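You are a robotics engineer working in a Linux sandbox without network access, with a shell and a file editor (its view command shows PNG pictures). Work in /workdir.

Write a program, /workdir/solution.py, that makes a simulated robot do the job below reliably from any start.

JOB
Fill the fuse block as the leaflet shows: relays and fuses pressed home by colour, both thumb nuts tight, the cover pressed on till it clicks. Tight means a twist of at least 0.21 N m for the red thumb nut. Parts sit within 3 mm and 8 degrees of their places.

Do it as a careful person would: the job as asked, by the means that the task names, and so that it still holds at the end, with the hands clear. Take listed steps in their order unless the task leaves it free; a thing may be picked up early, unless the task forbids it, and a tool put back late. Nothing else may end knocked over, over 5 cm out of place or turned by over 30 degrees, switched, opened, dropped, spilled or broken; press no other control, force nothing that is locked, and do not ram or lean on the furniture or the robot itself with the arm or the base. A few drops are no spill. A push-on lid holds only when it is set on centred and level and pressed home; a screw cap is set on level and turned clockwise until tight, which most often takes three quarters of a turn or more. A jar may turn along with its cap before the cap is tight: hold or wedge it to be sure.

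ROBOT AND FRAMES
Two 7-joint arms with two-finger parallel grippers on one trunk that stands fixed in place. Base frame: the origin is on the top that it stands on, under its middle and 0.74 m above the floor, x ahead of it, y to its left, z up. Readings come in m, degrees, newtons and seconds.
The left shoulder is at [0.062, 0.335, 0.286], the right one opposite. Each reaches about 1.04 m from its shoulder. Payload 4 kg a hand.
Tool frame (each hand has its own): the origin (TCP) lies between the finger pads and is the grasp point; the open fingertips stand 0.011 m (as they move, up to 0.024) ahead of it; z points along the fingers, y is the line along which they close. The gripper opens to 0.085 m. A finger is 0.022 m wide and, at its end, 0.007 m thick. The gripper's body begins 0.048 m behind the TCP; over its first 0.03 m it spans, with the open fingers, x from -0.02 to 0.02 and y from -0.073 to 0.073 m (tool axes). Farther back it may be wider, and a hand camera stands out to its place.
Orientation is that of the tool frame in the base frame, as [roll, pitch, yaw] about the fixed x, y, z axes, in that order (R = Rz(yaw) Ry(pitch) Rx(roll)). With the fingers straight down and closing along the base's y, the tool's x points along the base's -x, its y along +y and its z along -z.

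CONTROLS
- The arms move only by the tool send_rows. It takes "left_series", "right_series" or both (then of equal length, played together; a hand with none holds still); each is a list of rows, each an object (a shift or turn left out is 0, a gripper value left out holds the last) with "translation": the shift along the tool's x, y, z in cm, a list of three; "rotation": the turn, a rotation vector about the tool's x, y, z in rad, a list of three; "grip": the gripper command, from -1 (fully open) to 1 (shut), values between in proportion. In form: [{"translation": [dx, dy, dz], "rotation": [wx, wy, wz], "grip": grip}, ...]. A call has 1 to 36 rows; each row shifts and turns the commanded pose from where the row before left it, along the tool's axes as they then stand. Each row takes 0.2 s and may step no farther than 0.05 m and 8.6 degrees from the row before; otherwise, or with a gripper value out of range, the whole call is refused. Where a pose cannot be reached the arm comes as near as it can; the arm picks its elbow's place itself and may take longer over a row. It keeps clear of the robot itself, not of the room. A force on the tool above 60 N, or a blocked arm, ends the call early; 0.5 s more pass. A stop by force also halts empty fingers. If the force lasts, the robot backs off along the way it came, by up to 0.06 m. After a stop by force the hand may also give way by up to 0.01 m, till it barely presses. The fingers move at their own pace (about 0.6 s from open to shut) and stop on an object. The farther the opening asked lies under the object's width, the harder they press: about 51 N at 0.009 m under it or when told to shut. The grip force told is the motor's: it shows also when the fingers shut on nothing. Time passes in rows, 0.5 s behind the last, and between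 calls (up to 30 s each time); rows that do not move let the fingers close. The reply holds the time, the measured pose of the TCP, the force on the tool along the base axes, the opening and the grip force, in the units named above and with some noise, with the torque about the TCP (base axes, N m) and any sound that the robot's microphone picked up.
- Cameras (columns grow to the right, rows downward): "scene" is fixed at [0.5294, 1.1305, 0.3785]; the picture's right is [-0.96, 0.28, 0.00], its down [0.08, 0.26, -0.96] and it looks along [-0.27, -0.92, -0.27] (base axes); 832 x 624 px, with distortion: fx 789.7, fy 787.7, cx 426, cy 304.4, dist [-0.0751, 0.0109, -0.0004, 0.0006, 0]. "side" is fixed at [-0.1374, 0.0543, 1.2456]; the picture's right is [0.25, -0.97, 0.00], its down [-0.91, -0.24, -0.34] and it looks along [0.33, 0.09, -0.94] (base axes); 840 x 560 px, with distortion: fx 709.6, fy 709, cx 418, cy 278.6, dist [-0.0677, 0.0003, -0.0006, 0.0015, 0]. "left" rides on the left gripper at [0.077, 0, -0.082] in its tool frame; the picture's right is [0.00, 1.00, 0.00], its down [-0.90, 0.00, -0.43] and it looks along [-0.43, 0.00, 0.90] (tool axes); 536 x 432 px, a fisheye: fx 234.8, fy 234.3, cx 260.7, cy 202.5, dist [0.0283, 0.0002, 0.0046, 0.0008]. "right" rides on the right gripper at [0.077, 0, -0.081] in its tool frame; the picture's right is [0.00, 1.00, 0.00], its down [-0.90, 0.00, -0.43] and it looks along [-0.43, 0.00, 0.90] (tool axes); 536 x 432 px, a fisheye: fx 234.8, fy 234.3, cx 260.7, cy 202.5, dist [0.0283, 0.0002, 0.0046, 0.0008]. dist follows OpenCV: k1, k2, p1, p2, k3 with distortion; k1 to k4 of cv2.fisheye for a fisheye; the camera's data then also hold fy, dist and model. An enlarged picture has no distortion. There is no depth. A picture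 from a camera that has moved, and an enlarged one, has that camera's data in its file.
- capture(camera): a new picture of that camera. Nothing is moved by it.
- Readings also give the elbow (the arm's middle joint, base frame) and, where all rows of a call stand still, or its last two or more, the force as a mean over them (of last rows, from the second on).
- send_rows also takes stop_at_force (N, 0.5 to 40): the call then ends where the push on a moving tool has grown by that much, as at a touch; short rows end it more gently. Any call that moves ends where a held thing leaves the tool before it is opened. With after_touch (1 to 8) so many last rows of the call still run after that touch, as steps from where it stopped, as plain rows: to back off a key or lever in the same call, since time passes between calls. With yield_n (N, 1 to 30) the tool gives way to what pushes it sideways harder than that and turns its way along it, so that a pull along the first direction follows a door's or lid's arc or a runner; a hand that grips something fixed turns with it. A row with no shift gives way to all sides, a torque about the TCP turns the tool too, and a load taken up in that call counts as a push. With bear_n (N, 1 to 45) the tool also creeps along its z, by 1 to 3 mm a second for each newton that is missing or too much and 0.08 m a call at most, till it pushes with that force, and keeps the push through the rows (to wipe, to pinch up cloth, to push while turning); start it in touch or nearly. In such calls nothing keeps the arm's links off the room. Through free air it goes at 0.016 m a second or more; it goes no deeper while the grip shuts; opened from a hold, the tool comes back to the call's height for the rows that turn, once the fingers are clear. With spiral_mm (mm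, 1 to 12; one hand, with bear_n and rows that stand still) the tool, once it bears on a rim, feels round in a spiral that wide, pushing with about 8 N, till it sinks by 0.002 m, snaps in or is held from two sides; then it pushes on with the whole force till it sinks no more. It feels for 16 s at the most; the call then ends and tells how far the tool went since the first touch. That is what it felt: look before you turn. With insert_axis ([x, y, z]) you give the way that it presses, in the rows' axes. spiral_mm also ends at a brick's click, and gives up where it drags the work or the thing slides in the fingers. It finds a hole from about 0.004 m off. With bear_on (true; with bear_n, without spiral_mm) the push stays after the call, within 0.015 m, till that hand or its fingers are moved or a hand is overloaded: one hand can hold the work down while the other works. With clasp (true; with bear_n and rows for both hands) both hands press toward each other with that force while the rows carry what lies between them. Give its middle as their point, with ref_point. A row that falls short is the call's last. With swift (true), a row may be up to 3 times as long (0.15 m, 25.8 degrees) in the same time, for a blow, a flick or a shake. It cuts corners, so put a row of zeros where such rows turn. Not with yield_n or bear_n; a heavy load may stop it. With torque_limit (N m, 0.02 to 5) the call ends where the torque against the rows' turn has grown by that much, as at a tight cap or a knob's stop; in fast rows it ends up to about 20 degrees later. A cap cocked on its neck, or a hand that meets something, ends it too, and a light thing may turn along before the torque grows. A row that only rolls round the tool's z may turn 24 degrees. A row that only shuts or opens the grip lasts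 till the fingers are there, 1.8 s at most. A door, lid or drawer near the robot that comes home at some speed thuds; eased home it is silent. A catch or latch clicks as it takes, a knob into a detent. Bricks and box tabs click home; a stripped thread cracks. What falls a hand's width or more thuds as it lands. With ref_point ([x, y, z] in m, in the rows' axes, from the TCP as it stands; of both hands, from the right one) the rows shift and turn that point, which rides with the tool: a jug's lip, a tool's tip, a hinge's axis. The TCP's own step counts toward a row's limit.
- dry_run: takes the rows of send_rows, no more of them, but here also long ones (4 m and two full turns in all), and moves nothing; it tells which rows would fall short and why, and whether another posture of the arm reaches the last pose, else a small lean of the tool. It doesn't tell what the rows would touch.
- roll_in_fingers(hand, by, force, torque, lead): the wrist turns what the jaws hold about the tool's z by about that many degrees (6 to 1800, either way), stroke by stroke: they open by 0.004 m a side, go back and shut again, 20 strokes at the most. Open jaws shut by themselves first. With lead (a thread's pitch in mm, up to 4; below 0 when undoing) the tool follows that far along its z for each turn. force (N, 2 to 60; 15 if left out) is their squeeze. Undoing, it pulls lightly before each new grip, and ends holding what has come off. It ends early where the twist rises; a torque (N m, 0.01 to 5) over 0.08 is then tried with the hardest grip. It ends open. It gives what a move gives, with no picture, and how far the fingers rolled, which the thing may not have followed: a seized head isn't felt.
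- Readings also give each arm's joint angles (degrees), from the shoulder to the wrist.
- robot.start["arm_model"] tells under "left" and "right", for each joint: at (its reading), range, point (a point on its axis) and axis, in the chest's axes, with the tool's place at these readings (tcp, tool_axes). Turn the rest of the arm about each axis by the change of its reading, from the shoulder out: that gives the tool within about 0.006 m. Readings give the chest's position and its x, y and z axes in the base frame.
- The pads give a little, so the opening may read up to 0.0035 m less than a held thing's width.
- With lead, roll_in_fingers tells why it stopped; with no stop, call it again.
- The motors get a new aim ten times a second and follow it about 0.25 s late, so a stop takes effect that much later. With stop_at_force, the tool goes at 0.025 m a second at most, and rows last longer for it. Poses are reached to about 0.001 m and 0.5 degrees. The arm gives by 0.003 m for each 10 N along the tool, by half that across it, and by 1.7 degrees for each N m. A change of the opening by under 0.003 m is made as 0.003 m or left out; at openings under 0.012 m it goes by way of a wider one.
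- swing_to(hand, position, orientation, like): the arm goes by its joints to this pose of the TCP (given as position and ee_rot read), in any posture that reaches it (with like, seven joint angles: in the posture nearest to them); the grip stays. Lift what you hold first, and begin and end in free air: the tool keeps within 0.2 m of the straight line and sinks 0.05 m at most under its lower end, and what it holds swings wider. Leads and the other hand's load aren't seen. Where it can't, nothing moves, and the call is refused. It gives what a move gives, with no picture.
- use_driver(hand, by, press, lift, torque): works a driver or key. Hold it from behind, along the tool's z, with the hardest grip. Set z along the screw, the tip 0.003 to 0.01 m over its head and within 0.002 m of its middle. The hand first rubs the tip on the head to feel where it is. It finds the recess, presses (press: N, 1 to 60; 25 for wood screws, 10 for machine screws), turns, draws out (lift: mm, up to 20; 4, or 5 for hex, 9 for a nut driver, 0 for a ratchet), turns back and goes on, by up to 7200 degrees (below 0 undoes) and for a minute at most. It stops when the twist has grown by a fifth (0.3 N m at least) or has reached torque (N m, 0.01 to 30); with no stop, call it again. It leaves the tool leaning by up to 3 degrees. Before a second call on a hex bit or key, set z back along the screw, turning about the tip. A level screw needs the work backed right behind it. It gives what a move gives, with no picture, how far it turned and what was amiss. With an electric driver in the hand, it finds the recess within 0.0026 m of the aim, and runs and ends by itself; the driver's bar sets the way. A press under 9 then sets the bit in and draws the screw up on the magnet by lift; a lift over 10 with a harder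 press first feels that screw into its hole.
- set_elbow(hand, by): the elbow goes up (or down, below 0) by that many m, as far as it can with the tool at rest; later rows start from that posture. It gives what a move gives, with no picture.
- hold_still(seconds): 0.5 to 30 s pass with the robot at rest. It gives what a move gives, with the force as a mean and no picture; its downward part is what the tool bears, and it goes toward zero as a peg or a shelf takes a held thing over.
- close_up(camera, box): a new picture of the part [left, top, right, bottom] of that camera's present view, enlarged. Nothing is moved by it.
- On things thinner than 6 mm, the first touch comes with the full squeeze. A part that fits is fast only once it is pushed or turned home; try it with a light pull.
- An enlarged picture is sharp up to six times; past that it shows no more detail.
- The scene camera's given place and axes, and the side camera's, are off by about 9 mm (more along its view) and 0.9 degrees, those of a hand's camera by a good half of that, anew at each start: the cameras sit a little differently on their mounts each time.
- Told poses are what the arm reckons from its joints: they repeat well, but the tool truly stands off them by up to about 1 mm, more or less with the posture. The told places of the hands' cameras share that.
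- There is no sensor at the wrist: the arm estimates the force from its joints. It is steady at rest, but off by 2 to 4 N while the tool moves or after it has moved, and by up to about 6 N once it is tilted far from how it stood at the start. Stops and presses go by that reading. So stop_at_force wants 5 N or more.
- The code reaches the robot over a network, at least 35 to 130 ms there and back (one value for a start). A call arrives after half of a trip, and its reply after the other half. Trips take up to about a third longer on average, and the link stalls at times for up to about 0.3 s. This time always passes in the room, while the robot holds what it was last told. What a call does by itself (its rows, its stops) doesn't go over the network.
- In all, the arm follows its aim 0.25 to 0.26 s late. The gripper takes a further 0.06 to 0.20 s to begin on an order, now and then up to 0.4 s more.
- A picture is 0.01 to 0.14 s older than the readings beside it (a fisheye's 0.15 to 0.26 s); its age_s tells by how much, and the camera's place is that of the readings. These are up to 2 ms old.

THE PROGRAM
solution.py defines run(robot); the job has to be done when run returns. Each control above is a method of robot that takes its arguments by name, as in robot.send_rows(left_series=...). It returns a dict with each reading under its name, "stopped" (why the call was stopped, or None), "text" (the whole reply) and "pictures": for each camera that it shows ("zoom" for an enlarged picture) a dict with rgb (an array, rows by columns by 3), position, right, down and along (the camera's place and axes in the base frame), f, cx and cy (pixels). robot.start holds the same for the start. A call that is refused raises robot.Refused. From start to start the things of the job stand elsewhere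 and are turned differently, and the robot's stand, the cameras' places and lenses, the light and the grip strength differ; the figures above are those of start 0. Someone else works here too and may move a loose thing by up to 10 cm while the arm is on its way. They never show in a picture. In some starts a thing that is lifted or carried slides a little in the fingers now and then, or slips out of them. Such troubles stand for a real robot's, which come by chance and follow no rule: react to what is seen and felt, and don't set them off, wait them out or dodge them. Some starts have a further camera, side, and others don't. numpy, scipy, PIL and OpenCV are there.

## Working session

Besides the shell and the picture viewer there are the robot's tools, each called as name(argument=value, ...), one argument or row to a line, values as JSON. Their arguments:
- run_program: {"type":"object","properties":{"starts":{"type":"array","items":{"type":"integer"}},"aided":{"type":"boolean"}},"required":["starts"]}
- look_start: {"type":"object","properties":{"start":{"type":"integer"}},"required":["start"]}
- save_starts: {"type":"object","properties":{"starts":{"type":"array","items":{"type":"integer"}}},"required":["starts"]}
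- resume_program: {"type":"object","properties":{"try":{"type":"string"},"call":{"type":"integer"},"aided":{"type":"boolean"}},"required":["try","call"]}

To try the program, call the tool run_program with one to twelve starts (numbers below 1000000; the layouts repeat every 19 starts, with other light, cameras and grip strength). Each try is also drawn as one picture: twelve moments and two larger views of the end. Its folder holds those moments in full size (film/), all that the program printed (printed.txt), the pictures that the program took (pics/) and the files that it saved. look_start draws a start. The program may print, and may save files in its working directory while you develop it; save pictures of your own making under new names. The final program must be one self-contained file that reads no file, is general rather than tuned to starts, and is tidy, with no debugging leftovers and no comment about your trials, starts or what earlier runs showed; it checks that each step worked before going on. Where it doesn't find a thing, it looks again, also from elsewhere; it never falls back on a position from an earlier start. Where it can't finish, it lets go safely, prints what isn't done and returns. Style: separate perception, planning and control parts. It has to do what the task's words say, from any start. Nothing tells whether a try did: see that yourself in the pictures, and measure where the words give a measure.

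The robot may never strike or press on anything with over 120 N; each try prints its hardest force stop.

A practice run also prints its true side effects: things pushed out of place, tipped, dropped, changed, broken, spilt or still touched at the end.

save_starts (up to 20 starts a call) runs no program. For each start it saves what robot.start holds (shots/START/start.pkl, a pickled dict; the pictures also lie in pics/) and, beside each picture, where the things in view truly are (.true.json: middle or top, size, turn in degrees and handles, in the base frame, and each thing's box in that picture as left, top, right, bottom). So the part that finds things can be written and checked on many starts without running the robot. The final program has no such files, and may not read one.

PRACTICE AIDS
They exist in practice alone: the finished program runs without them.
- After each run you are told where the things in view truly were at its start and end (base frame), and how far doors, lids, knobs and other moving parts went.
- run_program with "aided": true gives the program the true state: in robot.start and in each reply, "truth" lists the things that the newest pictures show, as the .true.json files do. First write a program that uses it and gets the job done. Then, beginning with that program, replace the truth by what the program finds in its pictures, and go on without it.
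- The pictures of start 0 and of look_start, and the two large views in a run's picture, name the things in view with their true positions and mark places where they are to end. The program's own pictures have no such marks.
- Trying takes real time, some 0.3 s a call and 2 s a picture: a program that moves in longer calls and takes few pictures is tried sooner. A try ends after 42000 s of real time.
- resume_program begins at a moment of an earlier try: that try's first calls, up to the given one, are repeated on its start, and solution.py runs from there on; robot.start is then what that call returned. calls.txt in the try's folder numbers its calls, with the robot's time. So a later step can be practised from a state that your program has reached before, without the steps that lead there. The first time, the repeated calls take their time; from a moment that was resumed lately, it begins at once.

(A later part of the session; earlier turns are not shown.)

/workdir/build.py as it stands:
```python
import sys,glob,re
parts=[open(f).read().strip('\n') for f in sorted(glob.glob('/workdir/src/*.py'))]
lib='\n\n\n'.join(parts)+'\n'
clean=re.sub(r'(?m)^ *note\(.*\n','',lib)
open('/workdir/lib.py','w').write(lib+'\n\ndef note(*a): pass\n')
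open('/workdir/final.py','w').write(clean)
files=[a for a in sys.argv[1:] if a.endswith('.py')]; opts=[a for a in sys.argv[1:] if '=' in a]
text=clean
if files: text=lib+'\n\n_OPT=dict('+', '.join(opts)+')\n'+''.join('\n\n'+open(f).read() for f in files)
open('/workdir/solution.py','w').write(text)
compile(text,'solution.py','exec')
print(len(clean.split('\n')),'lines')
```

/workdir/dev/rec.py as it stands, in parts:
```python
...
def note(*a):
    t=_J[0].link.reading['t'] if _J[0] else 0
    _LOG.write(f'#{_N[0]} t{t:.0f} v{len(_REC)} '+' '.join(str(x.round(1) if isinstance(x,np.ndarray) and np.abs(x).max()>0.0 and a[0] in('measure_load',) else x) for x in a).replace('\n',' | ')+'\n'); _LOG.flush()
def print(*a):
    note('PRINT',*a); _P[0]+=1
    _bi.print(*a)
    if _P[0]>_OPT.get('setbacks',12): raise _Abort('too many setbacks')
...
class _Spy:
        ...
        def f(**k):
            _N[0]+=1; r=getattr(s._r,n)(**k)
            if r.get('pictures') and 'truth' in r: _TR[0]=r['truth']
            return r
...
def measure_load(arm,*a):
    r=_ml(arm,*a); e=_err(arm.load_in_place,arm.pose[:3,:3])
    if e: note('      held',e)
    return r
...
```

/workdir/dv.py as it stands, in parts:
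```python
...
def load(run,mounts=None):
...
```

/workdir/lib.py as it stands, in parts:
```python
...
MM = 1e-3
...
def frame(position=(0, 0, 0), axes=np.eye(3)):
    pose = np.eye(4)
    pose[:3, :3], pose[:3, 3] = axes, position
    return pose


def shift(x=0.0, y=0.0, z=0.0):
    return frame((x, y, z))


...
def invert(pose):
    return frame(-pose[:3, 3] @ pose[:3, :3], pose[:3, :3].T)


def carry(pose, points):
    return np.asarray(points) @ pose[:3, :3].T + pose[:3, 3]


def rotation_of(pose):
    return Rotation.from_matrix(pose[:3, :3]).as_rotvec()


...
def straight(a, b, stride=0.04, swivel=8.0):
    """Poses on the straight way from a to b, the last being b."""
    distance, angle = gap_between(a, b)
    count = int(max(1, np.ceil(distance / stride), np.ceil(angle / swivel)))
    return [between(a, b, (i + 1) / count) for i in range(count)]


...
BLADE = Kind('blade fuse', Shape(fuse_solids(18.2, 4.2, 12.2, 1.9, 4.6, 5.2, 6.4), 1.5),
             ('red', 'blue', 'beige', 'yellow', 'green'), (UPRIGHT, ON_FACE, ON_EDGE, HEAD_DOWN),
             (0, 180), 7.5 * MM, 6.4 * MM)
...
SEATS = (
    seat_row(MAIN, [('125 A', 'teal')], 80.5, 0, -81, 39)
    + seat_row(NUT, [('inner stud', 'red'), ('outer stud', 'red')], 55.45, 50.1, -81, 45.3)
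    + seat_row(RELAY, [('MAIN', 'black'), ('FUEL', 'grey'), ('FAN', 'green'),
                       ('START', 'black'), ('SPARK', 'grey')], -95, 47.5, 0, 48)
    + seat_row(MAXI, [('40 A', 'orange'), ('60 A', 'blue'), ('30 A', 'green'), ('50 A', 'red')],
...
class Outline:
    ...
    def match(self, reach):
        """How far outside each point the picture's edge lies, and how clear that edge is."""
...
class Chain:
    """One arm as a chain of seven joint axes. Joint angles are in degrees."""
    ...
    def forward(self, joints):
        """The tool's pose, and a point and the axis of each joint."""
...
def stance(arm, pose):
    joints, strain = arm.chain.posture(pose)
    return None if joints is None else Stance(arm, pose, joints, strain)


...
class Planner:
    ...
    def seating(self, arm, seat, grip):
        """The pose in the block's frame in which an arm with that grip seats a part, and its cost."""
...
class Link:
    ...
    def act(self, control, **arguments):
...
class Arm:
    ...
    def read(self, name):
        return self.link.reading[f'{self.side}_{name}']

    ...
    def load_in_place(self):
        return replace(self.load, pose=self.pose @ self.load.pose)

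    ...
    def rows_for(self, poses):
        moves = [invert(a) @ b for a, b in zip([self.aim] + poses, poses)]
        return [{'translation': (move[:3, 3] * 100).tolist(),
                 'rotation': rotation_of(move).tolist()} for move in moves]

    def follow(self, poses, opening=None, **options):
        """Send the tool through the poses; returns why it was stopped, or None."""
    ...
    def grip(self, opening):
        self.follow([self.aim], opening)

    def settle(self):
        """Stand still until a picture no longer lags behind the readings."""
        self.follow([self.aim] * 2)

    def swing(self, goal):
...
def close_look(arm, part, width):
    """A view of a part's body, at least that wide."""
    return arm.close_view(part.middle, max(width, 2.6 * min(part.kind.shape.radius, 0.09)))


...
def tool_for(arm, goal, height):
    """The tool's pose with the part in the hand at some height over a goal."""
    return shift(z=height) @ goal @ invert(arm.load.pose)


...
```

```bash
cd /workdir && cat src/40_kin.py src/42_route.py
```

```text
# ======================================================================================
# Planning: the arms' postures
# ======================================================================================

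class Chain:
    """One arm as a chain of seven joint axes. Joint angles are in degrees."""

    def __init__(self, model, chest):
        self.at = np.array(model['at'])
        self.low, self.high = np.array(model['range']).T
        self.points = carry(chest, model['point'])
        self.axes = unit(np.array(model['axis']) @ chest[:3, :3].T)
        tool_axes = Rotation.from_matrix(np.array(model['tool_axes']).T).as_matrix()
        self.tool = chest @ frame(model['tcp'], tool_axes)
        self.crosses = [np.cross(np.eye(3), axis) for axis in self.axes]
        self.stretched, points, axes = self.forward(np.zeros(7))
        self.signs = np.sign(axes[range(7), [2, 1, 2, 1, 2, 1, 2]])
        self.shoulder = np.r_[points[0, :2], points[1, 2]]
        self.links = np.diff([*points[1::2, 2], self.stretched[2, 3]])

    def forward(self, joints):
        """The tool's pose, and a point and the axis of each joint."""
        axes_now, origin = np.eye(3), np.zeros(3)
        points, axes = np.empty((7, 3)), np.empty((7, 3))
        for i, angle in enumerate(np.radians(joints - self.at)):
            cross = self.crosses[i]
            points[i], axes[i] = axes_now @ self.points[i] + origin, axes_now @ self.axes[i]
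            axes_now = axes_now @ (np.eye(3) + np.sin(angle) * cross
                                   + (1 - np.cos(angle)) * cross @ cross)
            origin = points[i] - axes_now @ self.points[i]
        return frame(origin, axes_now) @ self.tool, points, axes

    def rough_postures(self, pose, swivel):
        """The postures of an arm without side offsets, for a given third joint angle."""
        upper, fore, hand = self.links
        wrist = pose[:3, 3] - pose[:3, 2] * hand - self.shoulder
        bend = (wrist @ wrist - upper ** 2 - fore ** 2) / (2 * upper * fore)
        if abs(bend) > 1:
            return []
        elbow = np.arccos(bend)
        a, b, c = carry(turn('z', swivel), [fore * np.sin(elbow), 0, upper + fore * bend])
        if abs(wrist[2]) > np.hypot(a, c):
            return []
        lift = np.arccos(wrist[2] / np.hypot(a, c)) - np.arctan2(a, c)
        pan = np.arctan2(wrist[1], wrist[0]) - np.arctan2(b, a * np.cos(lift) + c * np.sin(lift))
        pan, lift, elbow = np.degrees([pan, lift, elbow])
        forearm = turn('z', pan) @ turn('y', lift) @ turn('z', swivel) @ turn('y', elbow)
        rest = forearm[:3, :3].T @ pose[:3, :3] @ self.stretched[:3, :3].T
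        roll, pitch, spin = np.degrees([np.arctan2(rest[1, 2], rest[0, 2]),
                                        np.arccos(np.clip(rest[2, 2], -1, 1)),
                                        np.arctan2(rest[2, 1], -rest[2, 0])])
        return [(np.array([pan, lift, swivel, elbow, *wrist_joints]) * self.signs + 180) % 360 - 180
                for wrist_joints in ((roll, pitch, spin), (roll + 180, -pitch, spin + 180))]

    def polish(self, joints, pose):
        """The nearby posture that reaches the pose exactly, or None."""
        for _ in range(6):
            now, points, axes = self.forward(joints)
            error = np.r_[pose[:3, 3] - now[:3, 3], now[:3, :3] @ rotation_of(invert(now) @ pose)]
            if np.abs(error).max() < 3e-4:
                return joints
            jacobian = np.vstack([np.cross(axes, now[:3, 3] - points).T, axes.T])
            joints = joints + np.degrees(
                jacobian.T @ np.linalg.solve(jacobian @ jacobian.T + 1e-5 * np.eye(6), error))
        return None

    def strain(self, joints):
        """How awkward a posture is: near a joint's end or a singularity, twisted or far across."""
        room = np.minimum(joints - self.low, self.high - joints)
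        if room.min() < 3:
            return np.inf
        return (np.sum(np.maximum(0, 16 - room) ** 2) / 20 + abs(joints[2]) / 12
                + max(0, 25 - abs(joints[5])) / 5 + max(0, 30 - joints[3]) / 5
                + 4 * (joints[5] < 0) + max(0, joints[0] - 60) / 6)

    def posture(self, pose):
        """The easiest posture for a tool pose and its strain; (None, inf) out of reach."""
        found = []
        for swivels in ((0,), (-20, 20, -40, 40, -60, 60)):
            found += [q for swivel in swivels for q in self.rough_postures(pose, swivel)]
            found.sort(key=self.strain)
            if not found or self.strain(found[0]) < 2:
                break
        joints = self.polish(found[0], pose) if found else None
        if joints is None or self.strain(joints) == np.inf:
            return None, np.inf
        return joints, self.strain(joints)

    def spine(self, joints):
        """Points along the arm from its shoulder to its gripper."""
        tool, points, _ = self.forward(joints)
        corners = [*points[1::2], carry(tool, [0, 0, -0.14])]
        return np.vstack([np.linspace(a, b, 9) for a, b in zip(corners, corners[1:])])
# ======================================================================================
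# Planning: room to move, routes and places to look from
# ======================================================================================

def room(moving, bodies, enough=0.03):
    """The least distance from some bodies to others, but no more than enough."""
    least = enough
    for pair in itertools.product(moving, bodies):
        (first, first_pose), (second, second_pose) = pair
        apart = np.linalg.norm(carry(first_pose, first.middle) - carry(second_pose, second.middle))
        if apart > first.radius + second.radius + least:
            continue
        for (shape, pose), (other, other_pose) in (pair, pair[::-1]):
            points = carry(invert(other_pose) @ pose, shape.skeleton)
            near = np.all((points > other.bounds[0] - least) & (points < other.bounds[1] + least), 1)
            if near.any():
                least = min(least, other.distances(points[near]).min())
    return least


def lowest(bodies):
    return min(carry(pose, shape.corners)[:, 2].min() for shape, pose in bodies)


def tipped(heading, lean):
    """The turn that tips fingers which point down towards a heading."""
    return turn('z', heading) @ turn('y', -lean) @ turn('z', -heading)


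@dataclass
class Stance:
    """A tool pose with the posture that one arm takes for it."""
    arm: 'Arm'
    pose: np.ndarray
    joints: np.ndarray
    strain: float

    @property
    def travel(self):
        return np.abs(self.joints - self.arm.joints).max()


def stance(arm, pose):
    joints, strain = arm.chain.posture(pose)
    return None if joints is None else Stance(arm, pose, joints, strain)


def arms_apart(first, first_joints, second, second_joints):
    """The least distance between the middle lines of two arms, up to their wrists."""
    a, b = first.chain.spine(first_joints), second.chain.spine(second_joints)
    return np.linalg.norm(a[:, None] - b, axis=2).min()


class Router:
    """Finds ways for one arm between the things, and places from which it sees them."""
    MARGIN = 22 * MM

    def __init__(self, scene):
        self.scene = scene

    def room_at(self, arm, pose, joints, heed_partner=True):
        bodies, partner = self.scene.bodies(), arm.partner
        least = lowest(arm.bodies(pose))
        if heed_partner:
            bodies = bodies + partner.bodies(partner.pose)
            least = min(least, arms_apart(arm, joints, partner, partner.joints) - 0.1)
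        return min(least, room(arm.bodies(pose), bodies))

    def routes(self, goal, detours):
        """The free ones among the first so many ways to a goal, as lists of stances to swing through."""
        arm = goal.arm
        ends = Stance(arm, arm.pose, arm.joints, 0), goal
        rooms = [self.room_at(arm, end.pose, end.joints) for end in ends]

        def is_free(joints):
            pose = arm.chain.forward(joints)[0]
            margins = [least - 0.3 * abs(least) + 0.05 * gap_between(pose, end.pose)[0] for least, end in zip(rooms, ends)]
            return self.room_at(arm, pose, joints) >= min(self.MARGIN, *margins)

        for detour in itertools.islice(self.detours(*ends), detours if rooms[1] > 2 * MM else 0):
            pieces = list(itertools.pairwise([ends[0], *detour, goal]))
            if all(detour) and all(is_free(joints) for a, b in pieces for joints in steps(a.joints, b.joints, 3)):
                yield [leg for a, b in pieces for leg in self.legs(a, b)]

    @staticmethod
    def detours(start, goal):
        """Lists of stances to go by, from none to far-fetched ones; None stands for one out of reach."""
        arm, chance = goal.arm, np.random.default_rng(0)

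        def raised(pose, height):
            return stance(arm, shift(z=max(height - pose[2, 3], 0.03)) @ pose)

        yield []
        for height in (0.22, 0.34):
            yield [raised(between(start.pose, goal.pose, 0.5), height)]
            yield [raised(start.pose, height)]
            yield [raised(goal.pose, height)]
            yield [raised(start.pose, height), raised(goal.pose, height)]
        while True:
            spot = chance.uniform([0.25, -0.1, 0.2], [0.55, 0.6, 0.5]) * [1, arm.outward, 1]
            aside = stance(arm, downward(spot, chance.uniform(-120, 120)))
            yield [aside]
            yield [stance(arm, backed(start.pose, 0.08)), aside, stance(arm, backed(goal.pose, 0.08))]

    @staticmethod
    def legs(start, end):
        """Split a swing until the tool stays near the straight line in each piece."""
        chain = end.arm.chain
        joints = (start.joints + end.joints) / 2
        middle = Stance(end.arm, chain.forward(joints)[0], joints, 0)
        ends = np.array([start.pose[:3, 3], end.pose[:3, 3]])
        if np.linalg.norm(middle.pose[:3, 3] - ends.mean(0)) < 0.12 and middle.pose[2, 3] > ends[:, 2].min() - 0.03:
            return [end]
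        return Router.legs(start, middle) + Router.legs(middle, end)

    def viewpoints(self, arms, target, distance, cost=None):
        """Stances from which a camera sees the target from that far, the handiest first."""
        options = []
        for arm, yaw, lean, slant in itertools.product(arms, range(0, 360, 30), (0, 18, -18, 36), (20, 0)):
            away = target - arm.chain.shoulder
            pose = tipped(np.degrees(np.arctan2(away[1], away[0])), lean) @ downward((0, 0, 0), yaw)
            sight = (pose @ turn('y', -slant))[:3, 2]
            pose[:3, 3] = target - distance * sight - carry(pose, NOMINAL_MOUNT[:3, 3])
            option = stance(arm, pose)
            if option and option.strain < 9:
                total = option.strain + option.travel / 40 + 8 * (1 + sight[2]) + (cost(pose, sight) if cost else 0)
                options.append((total, len(options), option))
        for _, _, option in sorted(options):
            eye = carry(option.pose, NOMINAL_MOUNT[:3, 3])
            if (lowest(option.arm.bodies(option.pose)) > 0.09
                    and self.room_at(option.arm, option.pose, option.joints, False) >= self.MARGIN
                    and not hidden(target[None] + 0.02 * UP, eye, self.scene.fixtures).any()):
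                yield option


def steps(start, end, stride):
    """Evenly spaced postures after start, up to end."""
    return np.linspace(start, end, int(np.abs(end - start).max() // stride) + 2)[1:]
```

```bash
cd /workdir && cat > dev/stiff.py <<'E'
from dv import *
import re,sys
d=pickle.load(open('runs/015_start21/rec.pkl','rb')); S=d['start']
chest=frame(S['chest position'],np.array(S['chest axes']).T)
ch={s:Chain(S['arm_model'][s],chest) for s in('left','right')}
data=[]
for l in open('runs/015_start21/log.txt'):
    m=re.match(r'#\d+ t\d+ v(\d+) +send_rows (\w+) bear_n=30 F (\[.*?\])',l)
    if m:
        r=d['views'][int(m[1])-1]; data.append((m[2],r['joints'],np.array(eval(m[3]))))
def C(side,q,w,arm=0.0):
    T,p,a=ch[side].forward(q); J=np.cross(a,carry(T,[0,0,arm])-p).T
    return J@np.diag(w)@J.T
for name,W in (('equal',np.ones(7)),('3x',[1,1,1,1,3,3,3]),('6x',[1,1,1,1,6,6,6])):
  for arm in (0,0.035):
    print(name,arm)
    for side,q,F in data:
        c=C(side,q,W,arm); f=np.linalg.solve(c,[0,0,1]); print('  ',side,(F/F[2])[:2],(f/f[2])[:2],'axis',(c[:,2]/c[2,2])[:2],'czz',round(c[2,2],3))
E
./py dev/stiff.py | head -70
```

```text
equal 0
   left [-0.24  0.11] [-0.32  0.05] axis [ 1.25 -0.2 ] czz 0.118
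   left [-0.2   0.08] [-0.31  0.1 ] axis [ 1.16 -0.37] czz 0.125
   left [-0.18  0.11] [-0.31  0.16] axis [ 1.04 -0.49] czz 0.139
   left [-0.25  0.12] [-0.31  0.2 ] axis [ 0.89 -0.57] czz 0.157
   left [-0.23  0.18] [-0.31  0.25] axis [ 0.76 -0.61] czz 0.18
   right [-0.18 -0.43] [-0.29 -0.79] axis [0.15 0.42] czz 0.537
   right [-0.16 -0.43] [-0.28 -0.71] axis [0.18 0.46] czz 0.482
   right [-0.15 -0.29] [-0.27 -0.64] axis [0.21 0.5 ] czz 0.432
   right [-0.13 -0.21] [-0.26 -0.58] axis [0.24 0.54] czz 0.384
   right [-0.09 -0.39] [-0.25 -0.8 ] axis [0.14 0.45] czz 0.525
equal 0.035
   left [-0.24  0.11] [-0.3   0.05] axis [ 1.39 -0.22] czz 0.118
   left [-0.2   0.08] [-0.3  0.1] axis [ 1.29 -0.4 ] czz 0.125
   left [-0.18  0.11] [-0.3   0.15] axis [ 1.15 -0.54] czz 0.139
   left [-0.25  0.12] [-0.29  0.19] axis [ 0.99 -0.63] czz 0.157
   left [-0.23  0.18] [-0.29  0.24] axis [ 0.85 -0.68] czz 0.18
   right [-0.18 -0.43] [-0.27 -0.74] axis [0.17 0.48] czz 0.537
   right [-0.16 -0.43] [-0.26 -0.66] axis [0.2  0.52] czz 0.482
   right [-0.15 -0.29] [-0.25 -0.6 ] axis [0.24 0.56] czz 0.432
   right [-0.13 -0.21] [-0.25 -0.54] axis [0.27 0.6 ] czz 0.384
   right [-0.09 -0.39] [-0.23 -0.74] axis [0.16 0.51] czz 0.525
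3x 0
   left [-0.24  0.11] [-0.23  0.03] axis [ 1.26 -0.2 ] czz 0.118
   left [-0.2   0.08] [-0.22  0.07] axis [ 1.15 -0.36] czz 0.125
   left [-0.18  0.11] [-0.22  0.11] axis [ 1.04 -0.49] czz 0.139
   left [-0.25  0.12] [-0.22  0.14] axis [ 0.88 -0.56] czz 0.157
   left [-0.23  0.18] [-0.21  0.18] axis [ 0.76 -0.61] czz 0.18
   right [-0.18 -0.43] [-0.17 -0.47] axis [0.15 0.42] czz 0.537
   right [-0.16 -0.43] [-0.17 -0.44] axis [0.18 0.45] czz 0.482
   right [-0.15 -0.29] [-0.17 -0.41] axis [0.21 0.5 ] czz 0.432
   right [-0.13 -0.21] [-0.17 -0.38] axis [0.24 0.54] czz 0.384
   right [-0.09 -0.39] [-0.15 -0.48] axis [0.14 0.45] czz 0.525
3x 0.035
   left [-0.24  0.11] [-0.21  0.03] axis [ 1.39 -0.21] czz 0.118
   left [-0.2   0.08] [-0.21  0.06] axis [ 1.28 -0.4 ] czz 0.125
   left [-0.18  0.11] [-0.21  0.1 ] axis [ 1.15 -0.54] czz 0.139
   left [-0.25  0.12] [-0.2   0.13] axis [ 0.98 -0.62] czz 0.157
   left [-0.23  0.18] [-0.2   0.16] axis [ 0.84 -0.68] czz 0.18
   right [-0.18 -0.43] [-0.16 -0.44] axis [0.17 0.48] czz 0.537
   right [-0.16 -0.43] [-0.16 -0.4 ] axis [0.2  0.52] czz 0.482
   right [-0.15 -0.29] [-0.16 -0.38] axis [0.23 0.56] czz 0.432
   right [-0.13 -0.21] [-0.16 -0.35] axis [0.27 0.6 ] czz 0.384
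   right [-0.09 -0.39] [-0.14 -0.45] axis [0.16 0.51] czz 0.525
6x 0
   left [-0.24  0.11] [-0.16  0.01] axis [ 1.27 -0.19] czz 0.118
   left [-0.2   0.08] [-0.15  0.04] axis [ 1.15 -0.36] czz 0.125
   left [-0.18  0.11] [-0.15  0.08] axis [ 1.04 -0.5 ] czz 0.139
   left [-0.25  0.12] [-0.15  0.09] axis [ 0.88 -0.56] czz 0.157
   left [-0.23  0.18] [-0.15  0.12] axis [ 0.75 -0.61] czz 0.18
   right [-0.18 -0.43] [-0.11 -0.29] axis [0.15 0.42] czz 0.537
   right [-0.16 -0.43] [-0.11 -0.28] axis [0.18 0.45] czz 0.482
   right [-0.15 -0.29] [-0.11 -0.27] axis [0.21 0.5 ] czz 0.432
   right [-0.13 -0.21] [-0.11 -0.25] axis [0.24 0.54] czz 0.384
   right [-0.09 -0.39] [-0.09 -0.3 ] axis [0.14 0.45] czz 0.525
6x 0.035
   left [-0.24  0.11] [-0.15  0.01] axis [ 1.41 -0.2 ] czz 0.118
   left [-0.2   0.08] [-0.14  0.04] axis [ 1.27 -0.39] czz 0.125
   left [-0.18  0.11] [-0.14  0.07] axis [ 1.16 -0.55] czz 0.139
   left [-0.25  0.12] [-0.14  0.08] axis [ 0.97 -0.61] czz 0.157
   left [-0.23  0.18] [-0.14  0.11] axis [ 0.84 -0.67] czz 0.18
   right [-0.18 -0.43] [-0.1  -0.27] axis [0.17 0.48] czz 0.537
   right [-0.16 -0.43] [-0.1  -0.25] axis [0.2  0.51] czz 0.482
   right [-0.15 -0.29] [-0.1  -0.25] axis [0.23 0.57] czz 0.432
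   right [-0.13 -0.21] [-0.1  -0.23] axis [0.27 0.6 ] czz 0.384
   right [-0.09 -0.39] [-0.09 -0.28] axis [0.16 0.51] czz 0.525
```

```bash
cd /workdir && cat > dev/t_blade2.py <<'E'
def _test(J):
    arm=J.arms[1]; seat=[s for s in SEATS if s.kind is BLADE][0]
    pose,_=J.planner.seating(arm,seat,arm.load_grip); goal=arm.block@pose
    W=np.array([1,1,1,1,3,3,3])*0.6e-3
    def at(dx,dy,h): return shift(dx*MM,dy*MM,0)@tool_for(arm,goal,h*MM)
    def loaded(T,F,q):
        tool,p,a=arm.chain.forward(q); pt=carry(tool,[0,0,0.03])
        dq=W*(np.cross(a,pt-p)@np.array([0,0,F]))
        return arm.chain.forward(q-np.degrees(dq))[0]@invert(tool)@T
    def rep(tag):
        d=(arm.load_in_place.pose-goal)[:3,3]/MM
        note('R',tag,'at',d.round(1),'tilt',np.degrees(rotation_of(arm.pose@invert(at(0,0,0)))).round(1),'F',arm.link.reading.get('right_mean force'),arm.read('wrist_torque'),'clicks',arm.link.clicks)
    def go(T,n=3):
        rows=arm.rows_for(straight(arm.aim,T,2*MM)+[T]*n); arm.link.act('send_rows',right_series=rows); arm.aim=T
    arm.swing(stance(arm,at(0,0,12)))
    measure_load(arm,[arm])
    go(at(0,0,8)); rep('free'); q=arm.joints
    for F in (0,4,8,12,16,20,24,28,32,36,40,45,50,55,60):
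        T=loaded(at(0,0,5.3),F,q); go(T); rep(f'F{F} cmd {((T-at(0,0,5.3))[:3,3]/MM).round(1)}')
        if arm.link.clicks or arm.read('force')[2]>42: break
    go(arm.pose); rep('relax')
    measure_load(arm,[arm])
    arm.grip(0.012); arm.follow([shift(z=0.01)@arm.aim,shift(z=0.02)@arm.aim]); arm.settle(); close_look(arm,replace(arm.load,pose=goal),0.06)
E
python build.py dev/rec.py dev/t_blade2.py 'resume=(15,397,81)'
```

```text
2370 lines
```

resume_program(
  try="015_start21",
  call=397,
  aided=true,
)

```text
start 21: the program ran to its end; ended at 1028 s after 24 calls; force stops 0; side effects: none; picture: runs/017_start21/film.png
truly, at the start (base frame, m): main fuse middle [0.385, -0.223, 0.028], turned -85.0 degrees; black plug-in relay middle [0.428, -0.135, 0.025], turned -85.0 degrees; grey plug-in relay middle [0.419, -0.04, 0.025], turned -85.0 degrees; green plug-in relay middle [0.432, -0.183, 0.025], turned -85.0 degrees; black plug-in relay middle [0.436, -0.231, 0.025], turned -85.0 degrees; grey plug-in relay middle [0.424, -0.088, 0.025], turned -85.0 degrees; orange maxi fuse middle [0.368, -0.124, 0.023], turned -85.0 degrees; blue maxi fuse middle [0.361, -0.041, 0.023], turned -85.0 degrees; green maxi fuse middle [0.372, -0.166, 0.023], turned -85.0 degrees; red maxi fuse middle [0.365, -0.083, 0.023], turned -85.0 degrees; red blade fuse middle [0.09, -0.051, 0.002], turned -125.0 degrees; blue blade fuse middle [0.367, 0.04, 0.002], turned -41.0 degrees; beige blade fuse middle [0.318, -0.186, 0.021], turned -85.0 degrees; yellow blade fuse middle [0.277, 0.037, 0.002], turned -16.0 degrees; blue blade fuse middle [0.121, -0.101, 0.002], turned 174.0 degrees; green blade fuse middle [0.128, 0.075, 0.002], turned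 -57.0 degrees
truly, at the end (base frame, m): main fuse middle [0.277, 0.108, 0.045], turned -90.0 degrees; black plug-in relay middle [0.359, 0.286, 0.055], turned -90.0 degrees; grey plug-in relay middle [0.359, 0.238, 0.056], turned -90.0 degrees; green plug-in relay middle [0.359, 0.19, 0.055], turned -90.0 degrees; black plug-in relay middle [0.359, 0.142, 0.055], turned -90.0 degrees; grey plug-in relay middle [0.359, 0.094, 0.056], turned -90.0 degrees; orange maxi fuse middle [0.3, 0.293, 0.055], turned -90.0 degrees; blue maxi fuse middle [0.3, 0.254, 0.054], turned -90.0 degrees; green maxi fuse middle [0.3, 0.215, 0.054], turned -90.0 degrees; red maxi fuse middle [0.3, 0.176, 0.054], turned -90.0 degrees; red blade fuse middle [0.263, 0.298, 0.053], turned 90.0 degrees; beige blade fuse middle [0.318, -0.186, 0.021], turned -85.0 degrees; blue blade fuse middle [0.121, -0.101, 0.002], turned 174.0 degrees; red thumb nut middle [0.277, 0.134, 0.055], turned 137.0 degrees; red thumb nut middle [0.277, 0.083, 0.055], turned 123.0 degrees; clear cover middle [0.224, 0.599, 0.039], turned 172.0 degrees
```

```bash
cd /workdir && ./lg 017 220
```

```text
#399 t999 v1 measure_load right 1 moved [ 0.   0.4 -0.1] ang 0.6 q 0.79
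#399 t999 v1       held err [0.8 0.6 1.7] tilt 1/0
#400 t1001 v1 R free at [-0.1 -0.3  7.6] tilt [ 0.1 -0.1 -0.2] F [1.01, 0.06, 1.1] [0.03, 0.26, 0.18] clicks 0
#401 t1002 v1 R F0 cmd [-0. -0. -0.] at [-0.2  0.2  6.4] tilt [ 0.1 -0.1 -0.2] F [0.09, 0.62, 2.98] [-0.16, 0.26, 0.16] clicks 0
#402 t1004 v1 R F4 cmd [-0.2 -0.6 -1.3] at [-0.2  0.3  6.2] tilt [ 0.   0.  -0.2] F [0.42, 0.84, 4.52] [0.11, 0.09, 0.15] clicks 0
#403 t1005 v1 R F8 cmd [-0.4 -1.2 -2.5] at [-0.2  0.3  6.1] tilt [ 0.   0.1 -0.1] F [-0.75, 0.2, 5.79] [0.1, 0.14, 0.15] clicks 0
#404 t1006 v1 R F12 cmd [-0.6 -1.8 -3.8] at [-0.2  0.2  5.9] tilt [ 0.2  0.1 -0.1] F [0.41, 1.42, 6.24] [0.21, 0.22, 0.15] clicks 0
#405 t1008 v1 R F16 cmd [-0.7 -2.4 -5. ] at [-0.2  0.1  5.7] tilt [ 0.2  0.1 -0.1] F [0.28, 0.89, 7.87] [0.18, 0.23, 0.15] clicks 0
#406 t1009 v1 R F20 cmd [-0.9 -3.  -6.3] at [-0.2 -0.2  5.4] tilt [ 0.   0.  -0.1] F [-0.05, 2.08, 9.28] [0.14, 0.01, 0.15] clicks 0
#407 t1010 v1 R F24 cmd [-1.1 -3.6 -7.5] at [-0.1 -0.2  5.3] tilt [ 0.   0.1 -0. ] F [-0.12, 3.38, 10.7] [0.14, -0.01, 0.13] clicks 0
#408 t1012 v1 R F28 cmd [-1.3 -4.2 -8.7] at [-0.1 -0.2  5.3] tilt [ 0.   0.1 -0. ] F [-0.59, 2.44, 12.29] [0.1, 0.0, 0.13] clicks 0
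#409 t1013 v1 R F32 cmd [ -1.5  -4.8 -10. ] at [-0.1 -0.2  5.3] tilt [ 0.2  0.  -0. ] F [-0.12, 3.75, 13.31] [0.14, -0.01, 0.13] clicks 0
#410 t1015 v1 R F36 cmd [ -1.7  -5.4 -11.2] at [-0.2 -0.3  5.4] tilt [ 0.3  0.  -0. ] F [-0.03, 4.86, 13.94] [0.13, -0.06, 0.13] clicks 0
#411 t1016 v1 R F40 cmd [ -1.9  -6.  -12.5] at [-0.1 -0.2  5.3] tilt [ 0.2  0.2 -0. ] F [-0.34, 4.9, 13.97] [0.11, -0.12, 0.14] clicks 0
#412 t1017 v1 R F45 cmd [ -2.1  -6.8 -14. ] at [-0.1 -0.2  5.3] tilt [-0.1 -0.1 -0. ] F [0.44, 5.16, 15.78] [0.12, -0.03, 0.11] clicks 0
#413 t1019 v1 R F50 cmd [ -2.4  -7.5 -15.6] at [-0.2 -0.2  5.3] tilt [ 0.1 -0.2 -0. ] F [0.88, 5.84, 18.03] [0.12, -0.03, 0.11] clicks 0
#414 t1020 v1 R F55 cmd [ -2.6  -8.3 -17.1] at [-0.2 -0.2  5.3] tilt [-0.1  0.1 -0. ] F [1.33, 6.9, 18.96] [0.15, -0.1, 0.1] clicks 0
#415 t1021 v1 R F60 cmd [ -2.9  -9.1 -18.6] at [-0.2 -0.2  5.3] tilt [0.1 0.1 0.1] F [0.78, 7.99, 21.29] [0.17, -0.07, 0.09] clicks 0
#416 t1025 v1 R relax at [-0.2 -0.2  5.3] tilt [0.1 0.  0.1] F [-0.5, 0.67, 1.61] [-0.03, -0.02, 0.12] clicks 0
#417 t1025 v2 measure_load right 1 moved [0.1 0.1 0.2] ang 1.2 q 0.85
#417 t1025 v2       held err [-0.   0.1  1.6] tilt 1/1
#421 t1028 v3 END real 29 cpu 1
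```

```bash
cd /workdir && cat >> dev/stiff.py <<'E'
print('-----')
qb=data[-1][1]
def C2(side,q,x):
    return C(side,q,np.r_[[x[0]]*4,[x[1]]*3],x[4])+np.diag([x[2],x[2],x[3]])
def res(x):
    r=[]
    for side,q,F in data[:-1]+data[-1:]:
        f=np.linalg.solve(C2(side,q,x),[0,0,1]); r+=list((f/f[2]*F[2]-F)[:2])
    r+=list(2*(np.linalg.solve(C2('right',qb,x),[2.9,9.1,18.6+1])-[0.8,7.5,20.5]))
    r+=[(x[2]-0.15)*10,(x[3]-0.3)*10,(x[4]-0.02)*50]
    return r
s=least_squares(res,[1,2,.15,.3,0.02]); print(s.x,np.round(s.fun,1))
for side,q,F in data: c=C2(side,q,s.x); print(side,c[:,2],np.diag(c))
E
./py dev/stiff.py | sed -n '/-----/,$p'
```

```text
-----
[0.96 1.97 0.17 0.36 0.02] [ 1.2 -2.4  0.1 -0.5 -0.3 -0.4  1.5 -0.1  1.2 -0.8  0.9  0.9  0.4  1.8  0.2 -1.7 -0.5 -3.3 -1.2 -0.6  3.  -1.   0.1  0.2  0.6 -0.2]
left [ 0.15 -0.02  0.47] [0.75 0.44 0.47]
left [ 0.15 -0.05  0.48] [0.72 0.48 0.48]
left [ 0.15 -0.07  0.49] [0.7  0.52 0.49]
left [ 0.14 -0.09  0.51] [0.68 0.58 0.51]
left [ 0.14 -0.11  0.53] [0.67 0.62 0.53]
right [0.08 0.23 0.87] [0.98 0.63 0.87]
right [0.09 0.22 0.82] [0.95 0.66 0.82]
right [0.09 0.22 0.77] [0.9  0.68 0.77]
right [0.09 0.21 0.73] [0.86 0.69 0.73]
right [0.07 0.24 0.86] [0.99 0.63 0.86]
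```

```bash
cd /workdir && python - <<'E'
s=open('dev/t_blade2.py').read()
s=s.replace("np.array([1,1,1,1,3,3,3])*0.6e-3","np.array([1,1,1,1,2,2,2])*1e-3").replace("return arm.chain.forward(q-np.degrees(dq))","return shift(z=-F*0.33*MM)@arm.chain.forward(q-np.degrees(dq))")
s=s.replace("(0,4,8,12,16,20,24,28,32,36,40,45,50,55,60)","(0,8,16,20,24,27,30,33,36,39,42,45,48)").replace("[2]>42","[2]>48").replace("2*MM)+[T]*n","3*MM)+[T]*n")
open('dev/t_blade2.py','w').write(s)
E
python build.py dev/rec.py dev/t_blade2.py 'resume=(15,397,81)'
```

```text
2370 lines
```

resume_program(
  try="015_start21",
  call=397,
  aided=true,
)

```text
start 21: the program ran to its end; ended at 1023 s after 20 calls; force stops 0; side effects: none; picture: runs/018_start21/film.png
truly, at the start (base frame, m): main fuse middle [0.385, -0.223, 0.028], turned -85.0 degrees; black plug-in relay middle [0.428, -0.135, 0.025], turned -85.0 degrees; grey plug-in relay middle [0.419, -0.04, 0.025], turned -85.0 degrees; green plug-in relay middle [0.432, -0.183, 0.025], turned -85.0 degrees; black plug-in relay middle [0.436, -0.231, 0.025], turned -85.0 degrees; grey plug-in relay middle [0.424, -0.088, 0.025], turned -85.0 degrees; orange maxi fuse middle [0.368, -0.124, 0.023], turned -85.0 degrees; blue maxi fuse middle [0.361, -0.041, 0.023], turned -85.0 degrees; green maxi fuse middle [0.372, -0.166, 0.023], turned -85.0 degrees; red maxi fuse middle [0.365, -0.083, 0.023], turned -85.0 degrees; red blade fuse middle [0.09, -0.051, 0.002], turned -125.0 degrees; blue blade fuse middle [0.367, 0.04, 0.002], turned -41.0 degrees; beige blade fuse middle [0.318, -0.186, 0.021], turned -85.0 degrees; yellow blade fuse middle [0.277, 0.037, 0.002], turned -16.0 degrees; blue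 blade fuse middle [0.121, -0.101, 0.002], turned 174.0 degrees; green blade fuse middle [0.128, 0.075, 0.002], turned -57.0 degrees
truly, at the end (base frame, m): main fuse middle [0.277, 0.108, 0.045], turned -90.0 degrees; black plug-in relay middle [0.359, 0.286, 0.055], turned -90.0 degrees; grey plug-in relay middle [0.359, 0.238, 0.056], turned -90.0 degrees; green plug-in relay middle [0.359, 0.19, 0.055], turned -90.0 degrees; black plug-in relay middle [0.359, 0.142, 0.055], turned -90.0 degrees; grey plug-in relay middle [0.359, 0.094, 0.056], turned -90.0 degrees; orange maxi fuse middle [0.3, 0.293, 0.055], turned -90.0 degrees; blue maxi fuse middle [0.3, 0.254, 0.054], turned -90.0 degrees; green maxi fuse middle [0.3, 0.215, 0.054], turned -90.0 degrees; red maxi fuse middle [0.3, 0.176, 0.054], turned -90.0 degrees; red blade fuse middle [0.263, 0.299, 0.047], turned 90.0 degrees; beige blade fuse middle [0.318, -0.186, 0.021], turned -85.0 degrees; blue blade fuse middle [0.121, -0.101, 0.002], turned 174.0 degrees; red thumb nut middle [0.277, 0.134, 0.055], turned 137.0 degrees; red thumb nut middle [0.277, 0.083, 0.055], turned 123.0 degrees; clear cover middle [0.224, 0.599, 0.039], turned 172.0 degrees
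```

```bash
cd /workdir && ./lg 018 220
```

```text
#399 t999 v1 measure_load right 1 moved [ 0.   0.4 -0. ] ang 0.7 q 0.81
#399 t999 v1       held err [0.8 0.6 1.7] tilt 1/1
#400 t1000 v1 R free at [-0.1 -0.1  8.2] tilt [-0.1  0.1  0.3] F [1.16, 0.86, 0.86] [-0.01, 0.24, 0.14] clicks 0
#401 t1002 v1 R F0 cmd [0. 0. 0.] at [-0.2  0.6  6.3] tilt [-0.1  0.1  0.3] F [-0.29, -0.1, 4.28] [0.02, 0.18, 0.13] clicks 0
#402 t1004 v1 R F8 cmd [-0.6 -2.  -6.8] at [-0.1  0.7  4.9] tilt [ 0.1  0.2 -0.1] F [-0.29, -0.57, 10.29] [0.17, 0.2, 0.12] clicks 0
#403 t1005 v1 R F16 cmd [ -1.2  -3.9 -13.6] at [-0.3  0.6  4.3] tilt [ 0.  -0.1 -0. ] F [-0.73, 0.04, 16.05] [0.11, 0.16, 0.21] clicks 0
#404 t1007 v1 R F20 cmd [ -1.5  -4.9 -17. ] at [-0.2  0.6  4.3] tilt [ 0.2 -0.1 -0. ] F [0.23, 2.07, 19.47] [0.11, 0.13, 0.2] clicks 0
#405 t1009 v1 R F24 cmd [ -1.8  -5.9 -20.4] at [-0.3  0.6  4.2] tilt [0.2 0.1 0.1] F [0.34, 1.91, 22.99] [0.12, 0.12, 0.2] clicks 0
#406 t1010 v1 R F27 cmd [ -2.1  -6.7 -22.9] at [-0.3  0.7  3.8] tilt [0.3 0.  0.1] F [0.46, 2.44, 25.87] [0.12, 0.1, 0.21] clicks 0
#407 t1011 v1 R F30 cmd [ -2.3  -7.5 -25.4] at [-0.2  0.8  3.6] tilt [ 0.1 -0.2  0.1] F [0.24, 1.98, 29.95] [0.12, 0.2, 0.24] clicks 0
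#408 t1013 v1 R F33 cmd [ -2.5  -8.2 -28. ] at [-0.1  1.   3.2] tilt [ 0.2 -0.2  0.1] F [0.46, 2.95, 31.03] [0.11, 0.22, 0.29] clicks 0
#409 t1014 v1 R F36 cmd [ -2.8  -9.  -30.5] at [-0.   1.   3.2] tilt [ 0.3 -0.3  0.1] F [0.88, 3.68, 32.93] [0.07, 0.21, 0.29] clicks 0
#410 t1015 v1 R F39 cmd [ -3.   -9.8 -33. ] at [-0.2  1.1  2.3] tilt [0.1 0.  0.2] F [0.01, 1.87, 36.63] [0.1, 0.14, 0.25] clicks 0
#411 t1017 v1     send_rows right F [0.6, 6.2, 33.6] w 0.0052 heard: snap
#411 t1017 v1 R F42 cmd [ -3.3 -10.5 -35.5] at [ 0.1  0.7 -2.3] tilt [0.2 0.  0.2] F [0.27, 5.6, 34.09] [-0.1, 0.12, 0.38] clicks 1
#412 t1020 v1 R relax at [ 0.2  0.8 -2.4] tilt [0.  0.  0.3] F [0.41, 1.77, 2.68] [-0.1, 0.22, 0.36] clicks 1
#413 t1020 v2 measure_load right 1 moved [-0.5  0.  -0.3] ang 1.0 q 0.78
#413 t1020 v2       held err [-0.6  0.5  2.7] tilt 1/1
#417 t1023 v3 END real 26 cpu 1
```

```bash
cd /workdir && cat > dev/t_blade3.py <<'E'
def _test(J):
    arm=J.arms[1]; seat=[s for s in SEATS if s.kind is BLADE][0]
    pose,_=J.planner.seating(arm,seat,arm.load_grip); goal=arm.block@pose
    W=np.array([1,1,1,1,2,2,2])*1e-3
    def at(dx,dy,h): return shift(dx*MM,dy*MM,0)@tool_for(arm,goal,h*MM)
    def loaded(T,F,q):
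        tool,p,a=arm.chain.forward(q); pt=carry(tool,[0,0,0.03])
        dq=W*(np.cross(a,pt-p)@np.array([0,0,F]))
        return shift(z=-F*0.35*MM)@arm.chain.forward(q-np.degrees(dq)*0.92)[0]@invert(tool)@T
    def rep(tag):
        d=(arm.load_in_place.pose-goal)[:3,3]/MM
        note('R',tag,'at',d.round(1),'F',arm.link.reading.get('right_mean force'),'clicks',arm.link.clicks)
    def go(T,n=3):
        rows=arm.rows_for(straight(arm.aim,T,3*MM)+[T]*n); arm.link.act('send_rows',right_series=rows); arm.aim=T
    arm.swing(stance(arm,at(0,0,12)))
    for dx,dy in ((0,1.5),(0,0.7),(0,2.3),(0,-0.5),(0.8,1.5)):
        measure_load(arm,[arm]); c=arm.link.clicks
        go(at(dx,dy,8)); rep(f'free {dx} {dy}'); q=arm.joints
        for F in range(0,46,4):
            go(loaded(at(dx,dy,5.3),F,q)); rep(f'F{F}')
            if arm.link.clicks>c: break
        go(arm.pose); rep('relax'); P=arm.pose
        for F in range(5,50,5):
            go(loaded(P,-F,q)); rep(f'pull {F}')
            if (arm.pose-P)[2,3]>8*MM: break
        go(at(0,0,14))
E
python build.py dev/rec.py dev/t_blade3.py 'resume=(15,397,81)'
```

```text
2370 lines
```

resume_program(
  try="015_start21",
  call=397,
  aided=true,
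)

```text
start 21: the program ran to its end; ended at 1204 s after 124 calls; force stops 0; side effects: fb blade1 is still touched; picture: runs/019_start21/film.png
truly, at the start (base frame, m): main fuse middle [0.385, -0.223, 0.028], turned -85.0 degrees; black plug-in relay middle [0.428, -0.135, 0.025], turned -85.0 degrees; grey plug-in relay middle [0.419, -0.04, 0.025], turned -85.0 degrees; green plug-in relay middle [0.432, -0.183, 0.025], turned -85.0 degrees; black plug-in relay middle [0.436, -0.231, 0.025], turned -85.0 degrees; grey plug-in relay middle [0.424, -0.088, 0.025], turned -85.0 degrees; orange maxi fuse middle [0.368, -0.124, 0.023], turned -85.0 degrees; blue maxi fuse middle [0.361, -0.041, 0.023], turned -85.0 degrees; green maxi fuse middle [0.372, -0.166, 0.023], turned -85.0 degrees; red maxi fuse middle [0.365, -0.083, 0.023], turned -85.0 degrees; red blade fuse middle [0.09, -0.051, 0.002], turned -125.0 degrees; blue blade fuse middle [0.367, 0.04, 0.002], turned -41.0 degrees; beige blade fuse middle [0.318, -0.186, 0.021], turned -85.0 degrees; yellow blade fuse middle [0.277, 0.037, 0.002], turned -16.0 degrees; blue blade fuse middle [0.121, -0.101, 0.002], turned 174.0 degrees; green blade fuse middle [0.128, 0.075, 0.002], turned -57.0 degrees
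truly, at the end (base frame, m): main fuse middle [0.277, 0.108, 0.045], turned -90.0 degrees; black plug-in relay middle [0.359, 0.286, 0.055], turned -90.0 degrees; grey plug-in relay middle [0.359, 0.238, 0.056], turned -90.0 degrees; green plug-in relay middle [0.359, 0.19, 0.055], turned -90.0 degrees; black plug-in relay middle [0.359, 0.142, 0.055], turned -90.0 degrees; grey plug-in relay middle [0.359, 0.094, 0.056], turned -90.0 degrees; orange maxi fuse middle [0.3, 0.293, 0.055], turned -90.0 degrees; blue maxi fuse middle [0.3, 0.254, 0.054], turned -90.0 degrees; green maxi fuse middle [0.3, 0.215, 0.054], turned -90.0 degrees; red maxi fuse middle [0.3, 0.176, 0.054], turned -90.0 degrees; red blade fuse middle [0.263, 0.299, 0.047], turned 90.0 degrees; beige blade fuse middle [0.318, -0.186, 0.021], turned -85.0 degrees; blue blade fuse middle [0.121, -0.101, 0.002], turned 174.0 degrees; red thumb nut middle [0.277, 0.134, 0.055], turned 137.0 degrees; red thumb nut middle [0.277, 0.083, 0.055], turned 123.0 degrees; clear cover middle [0.224, 0.599, 0.039], turned 172.0 degrees
```

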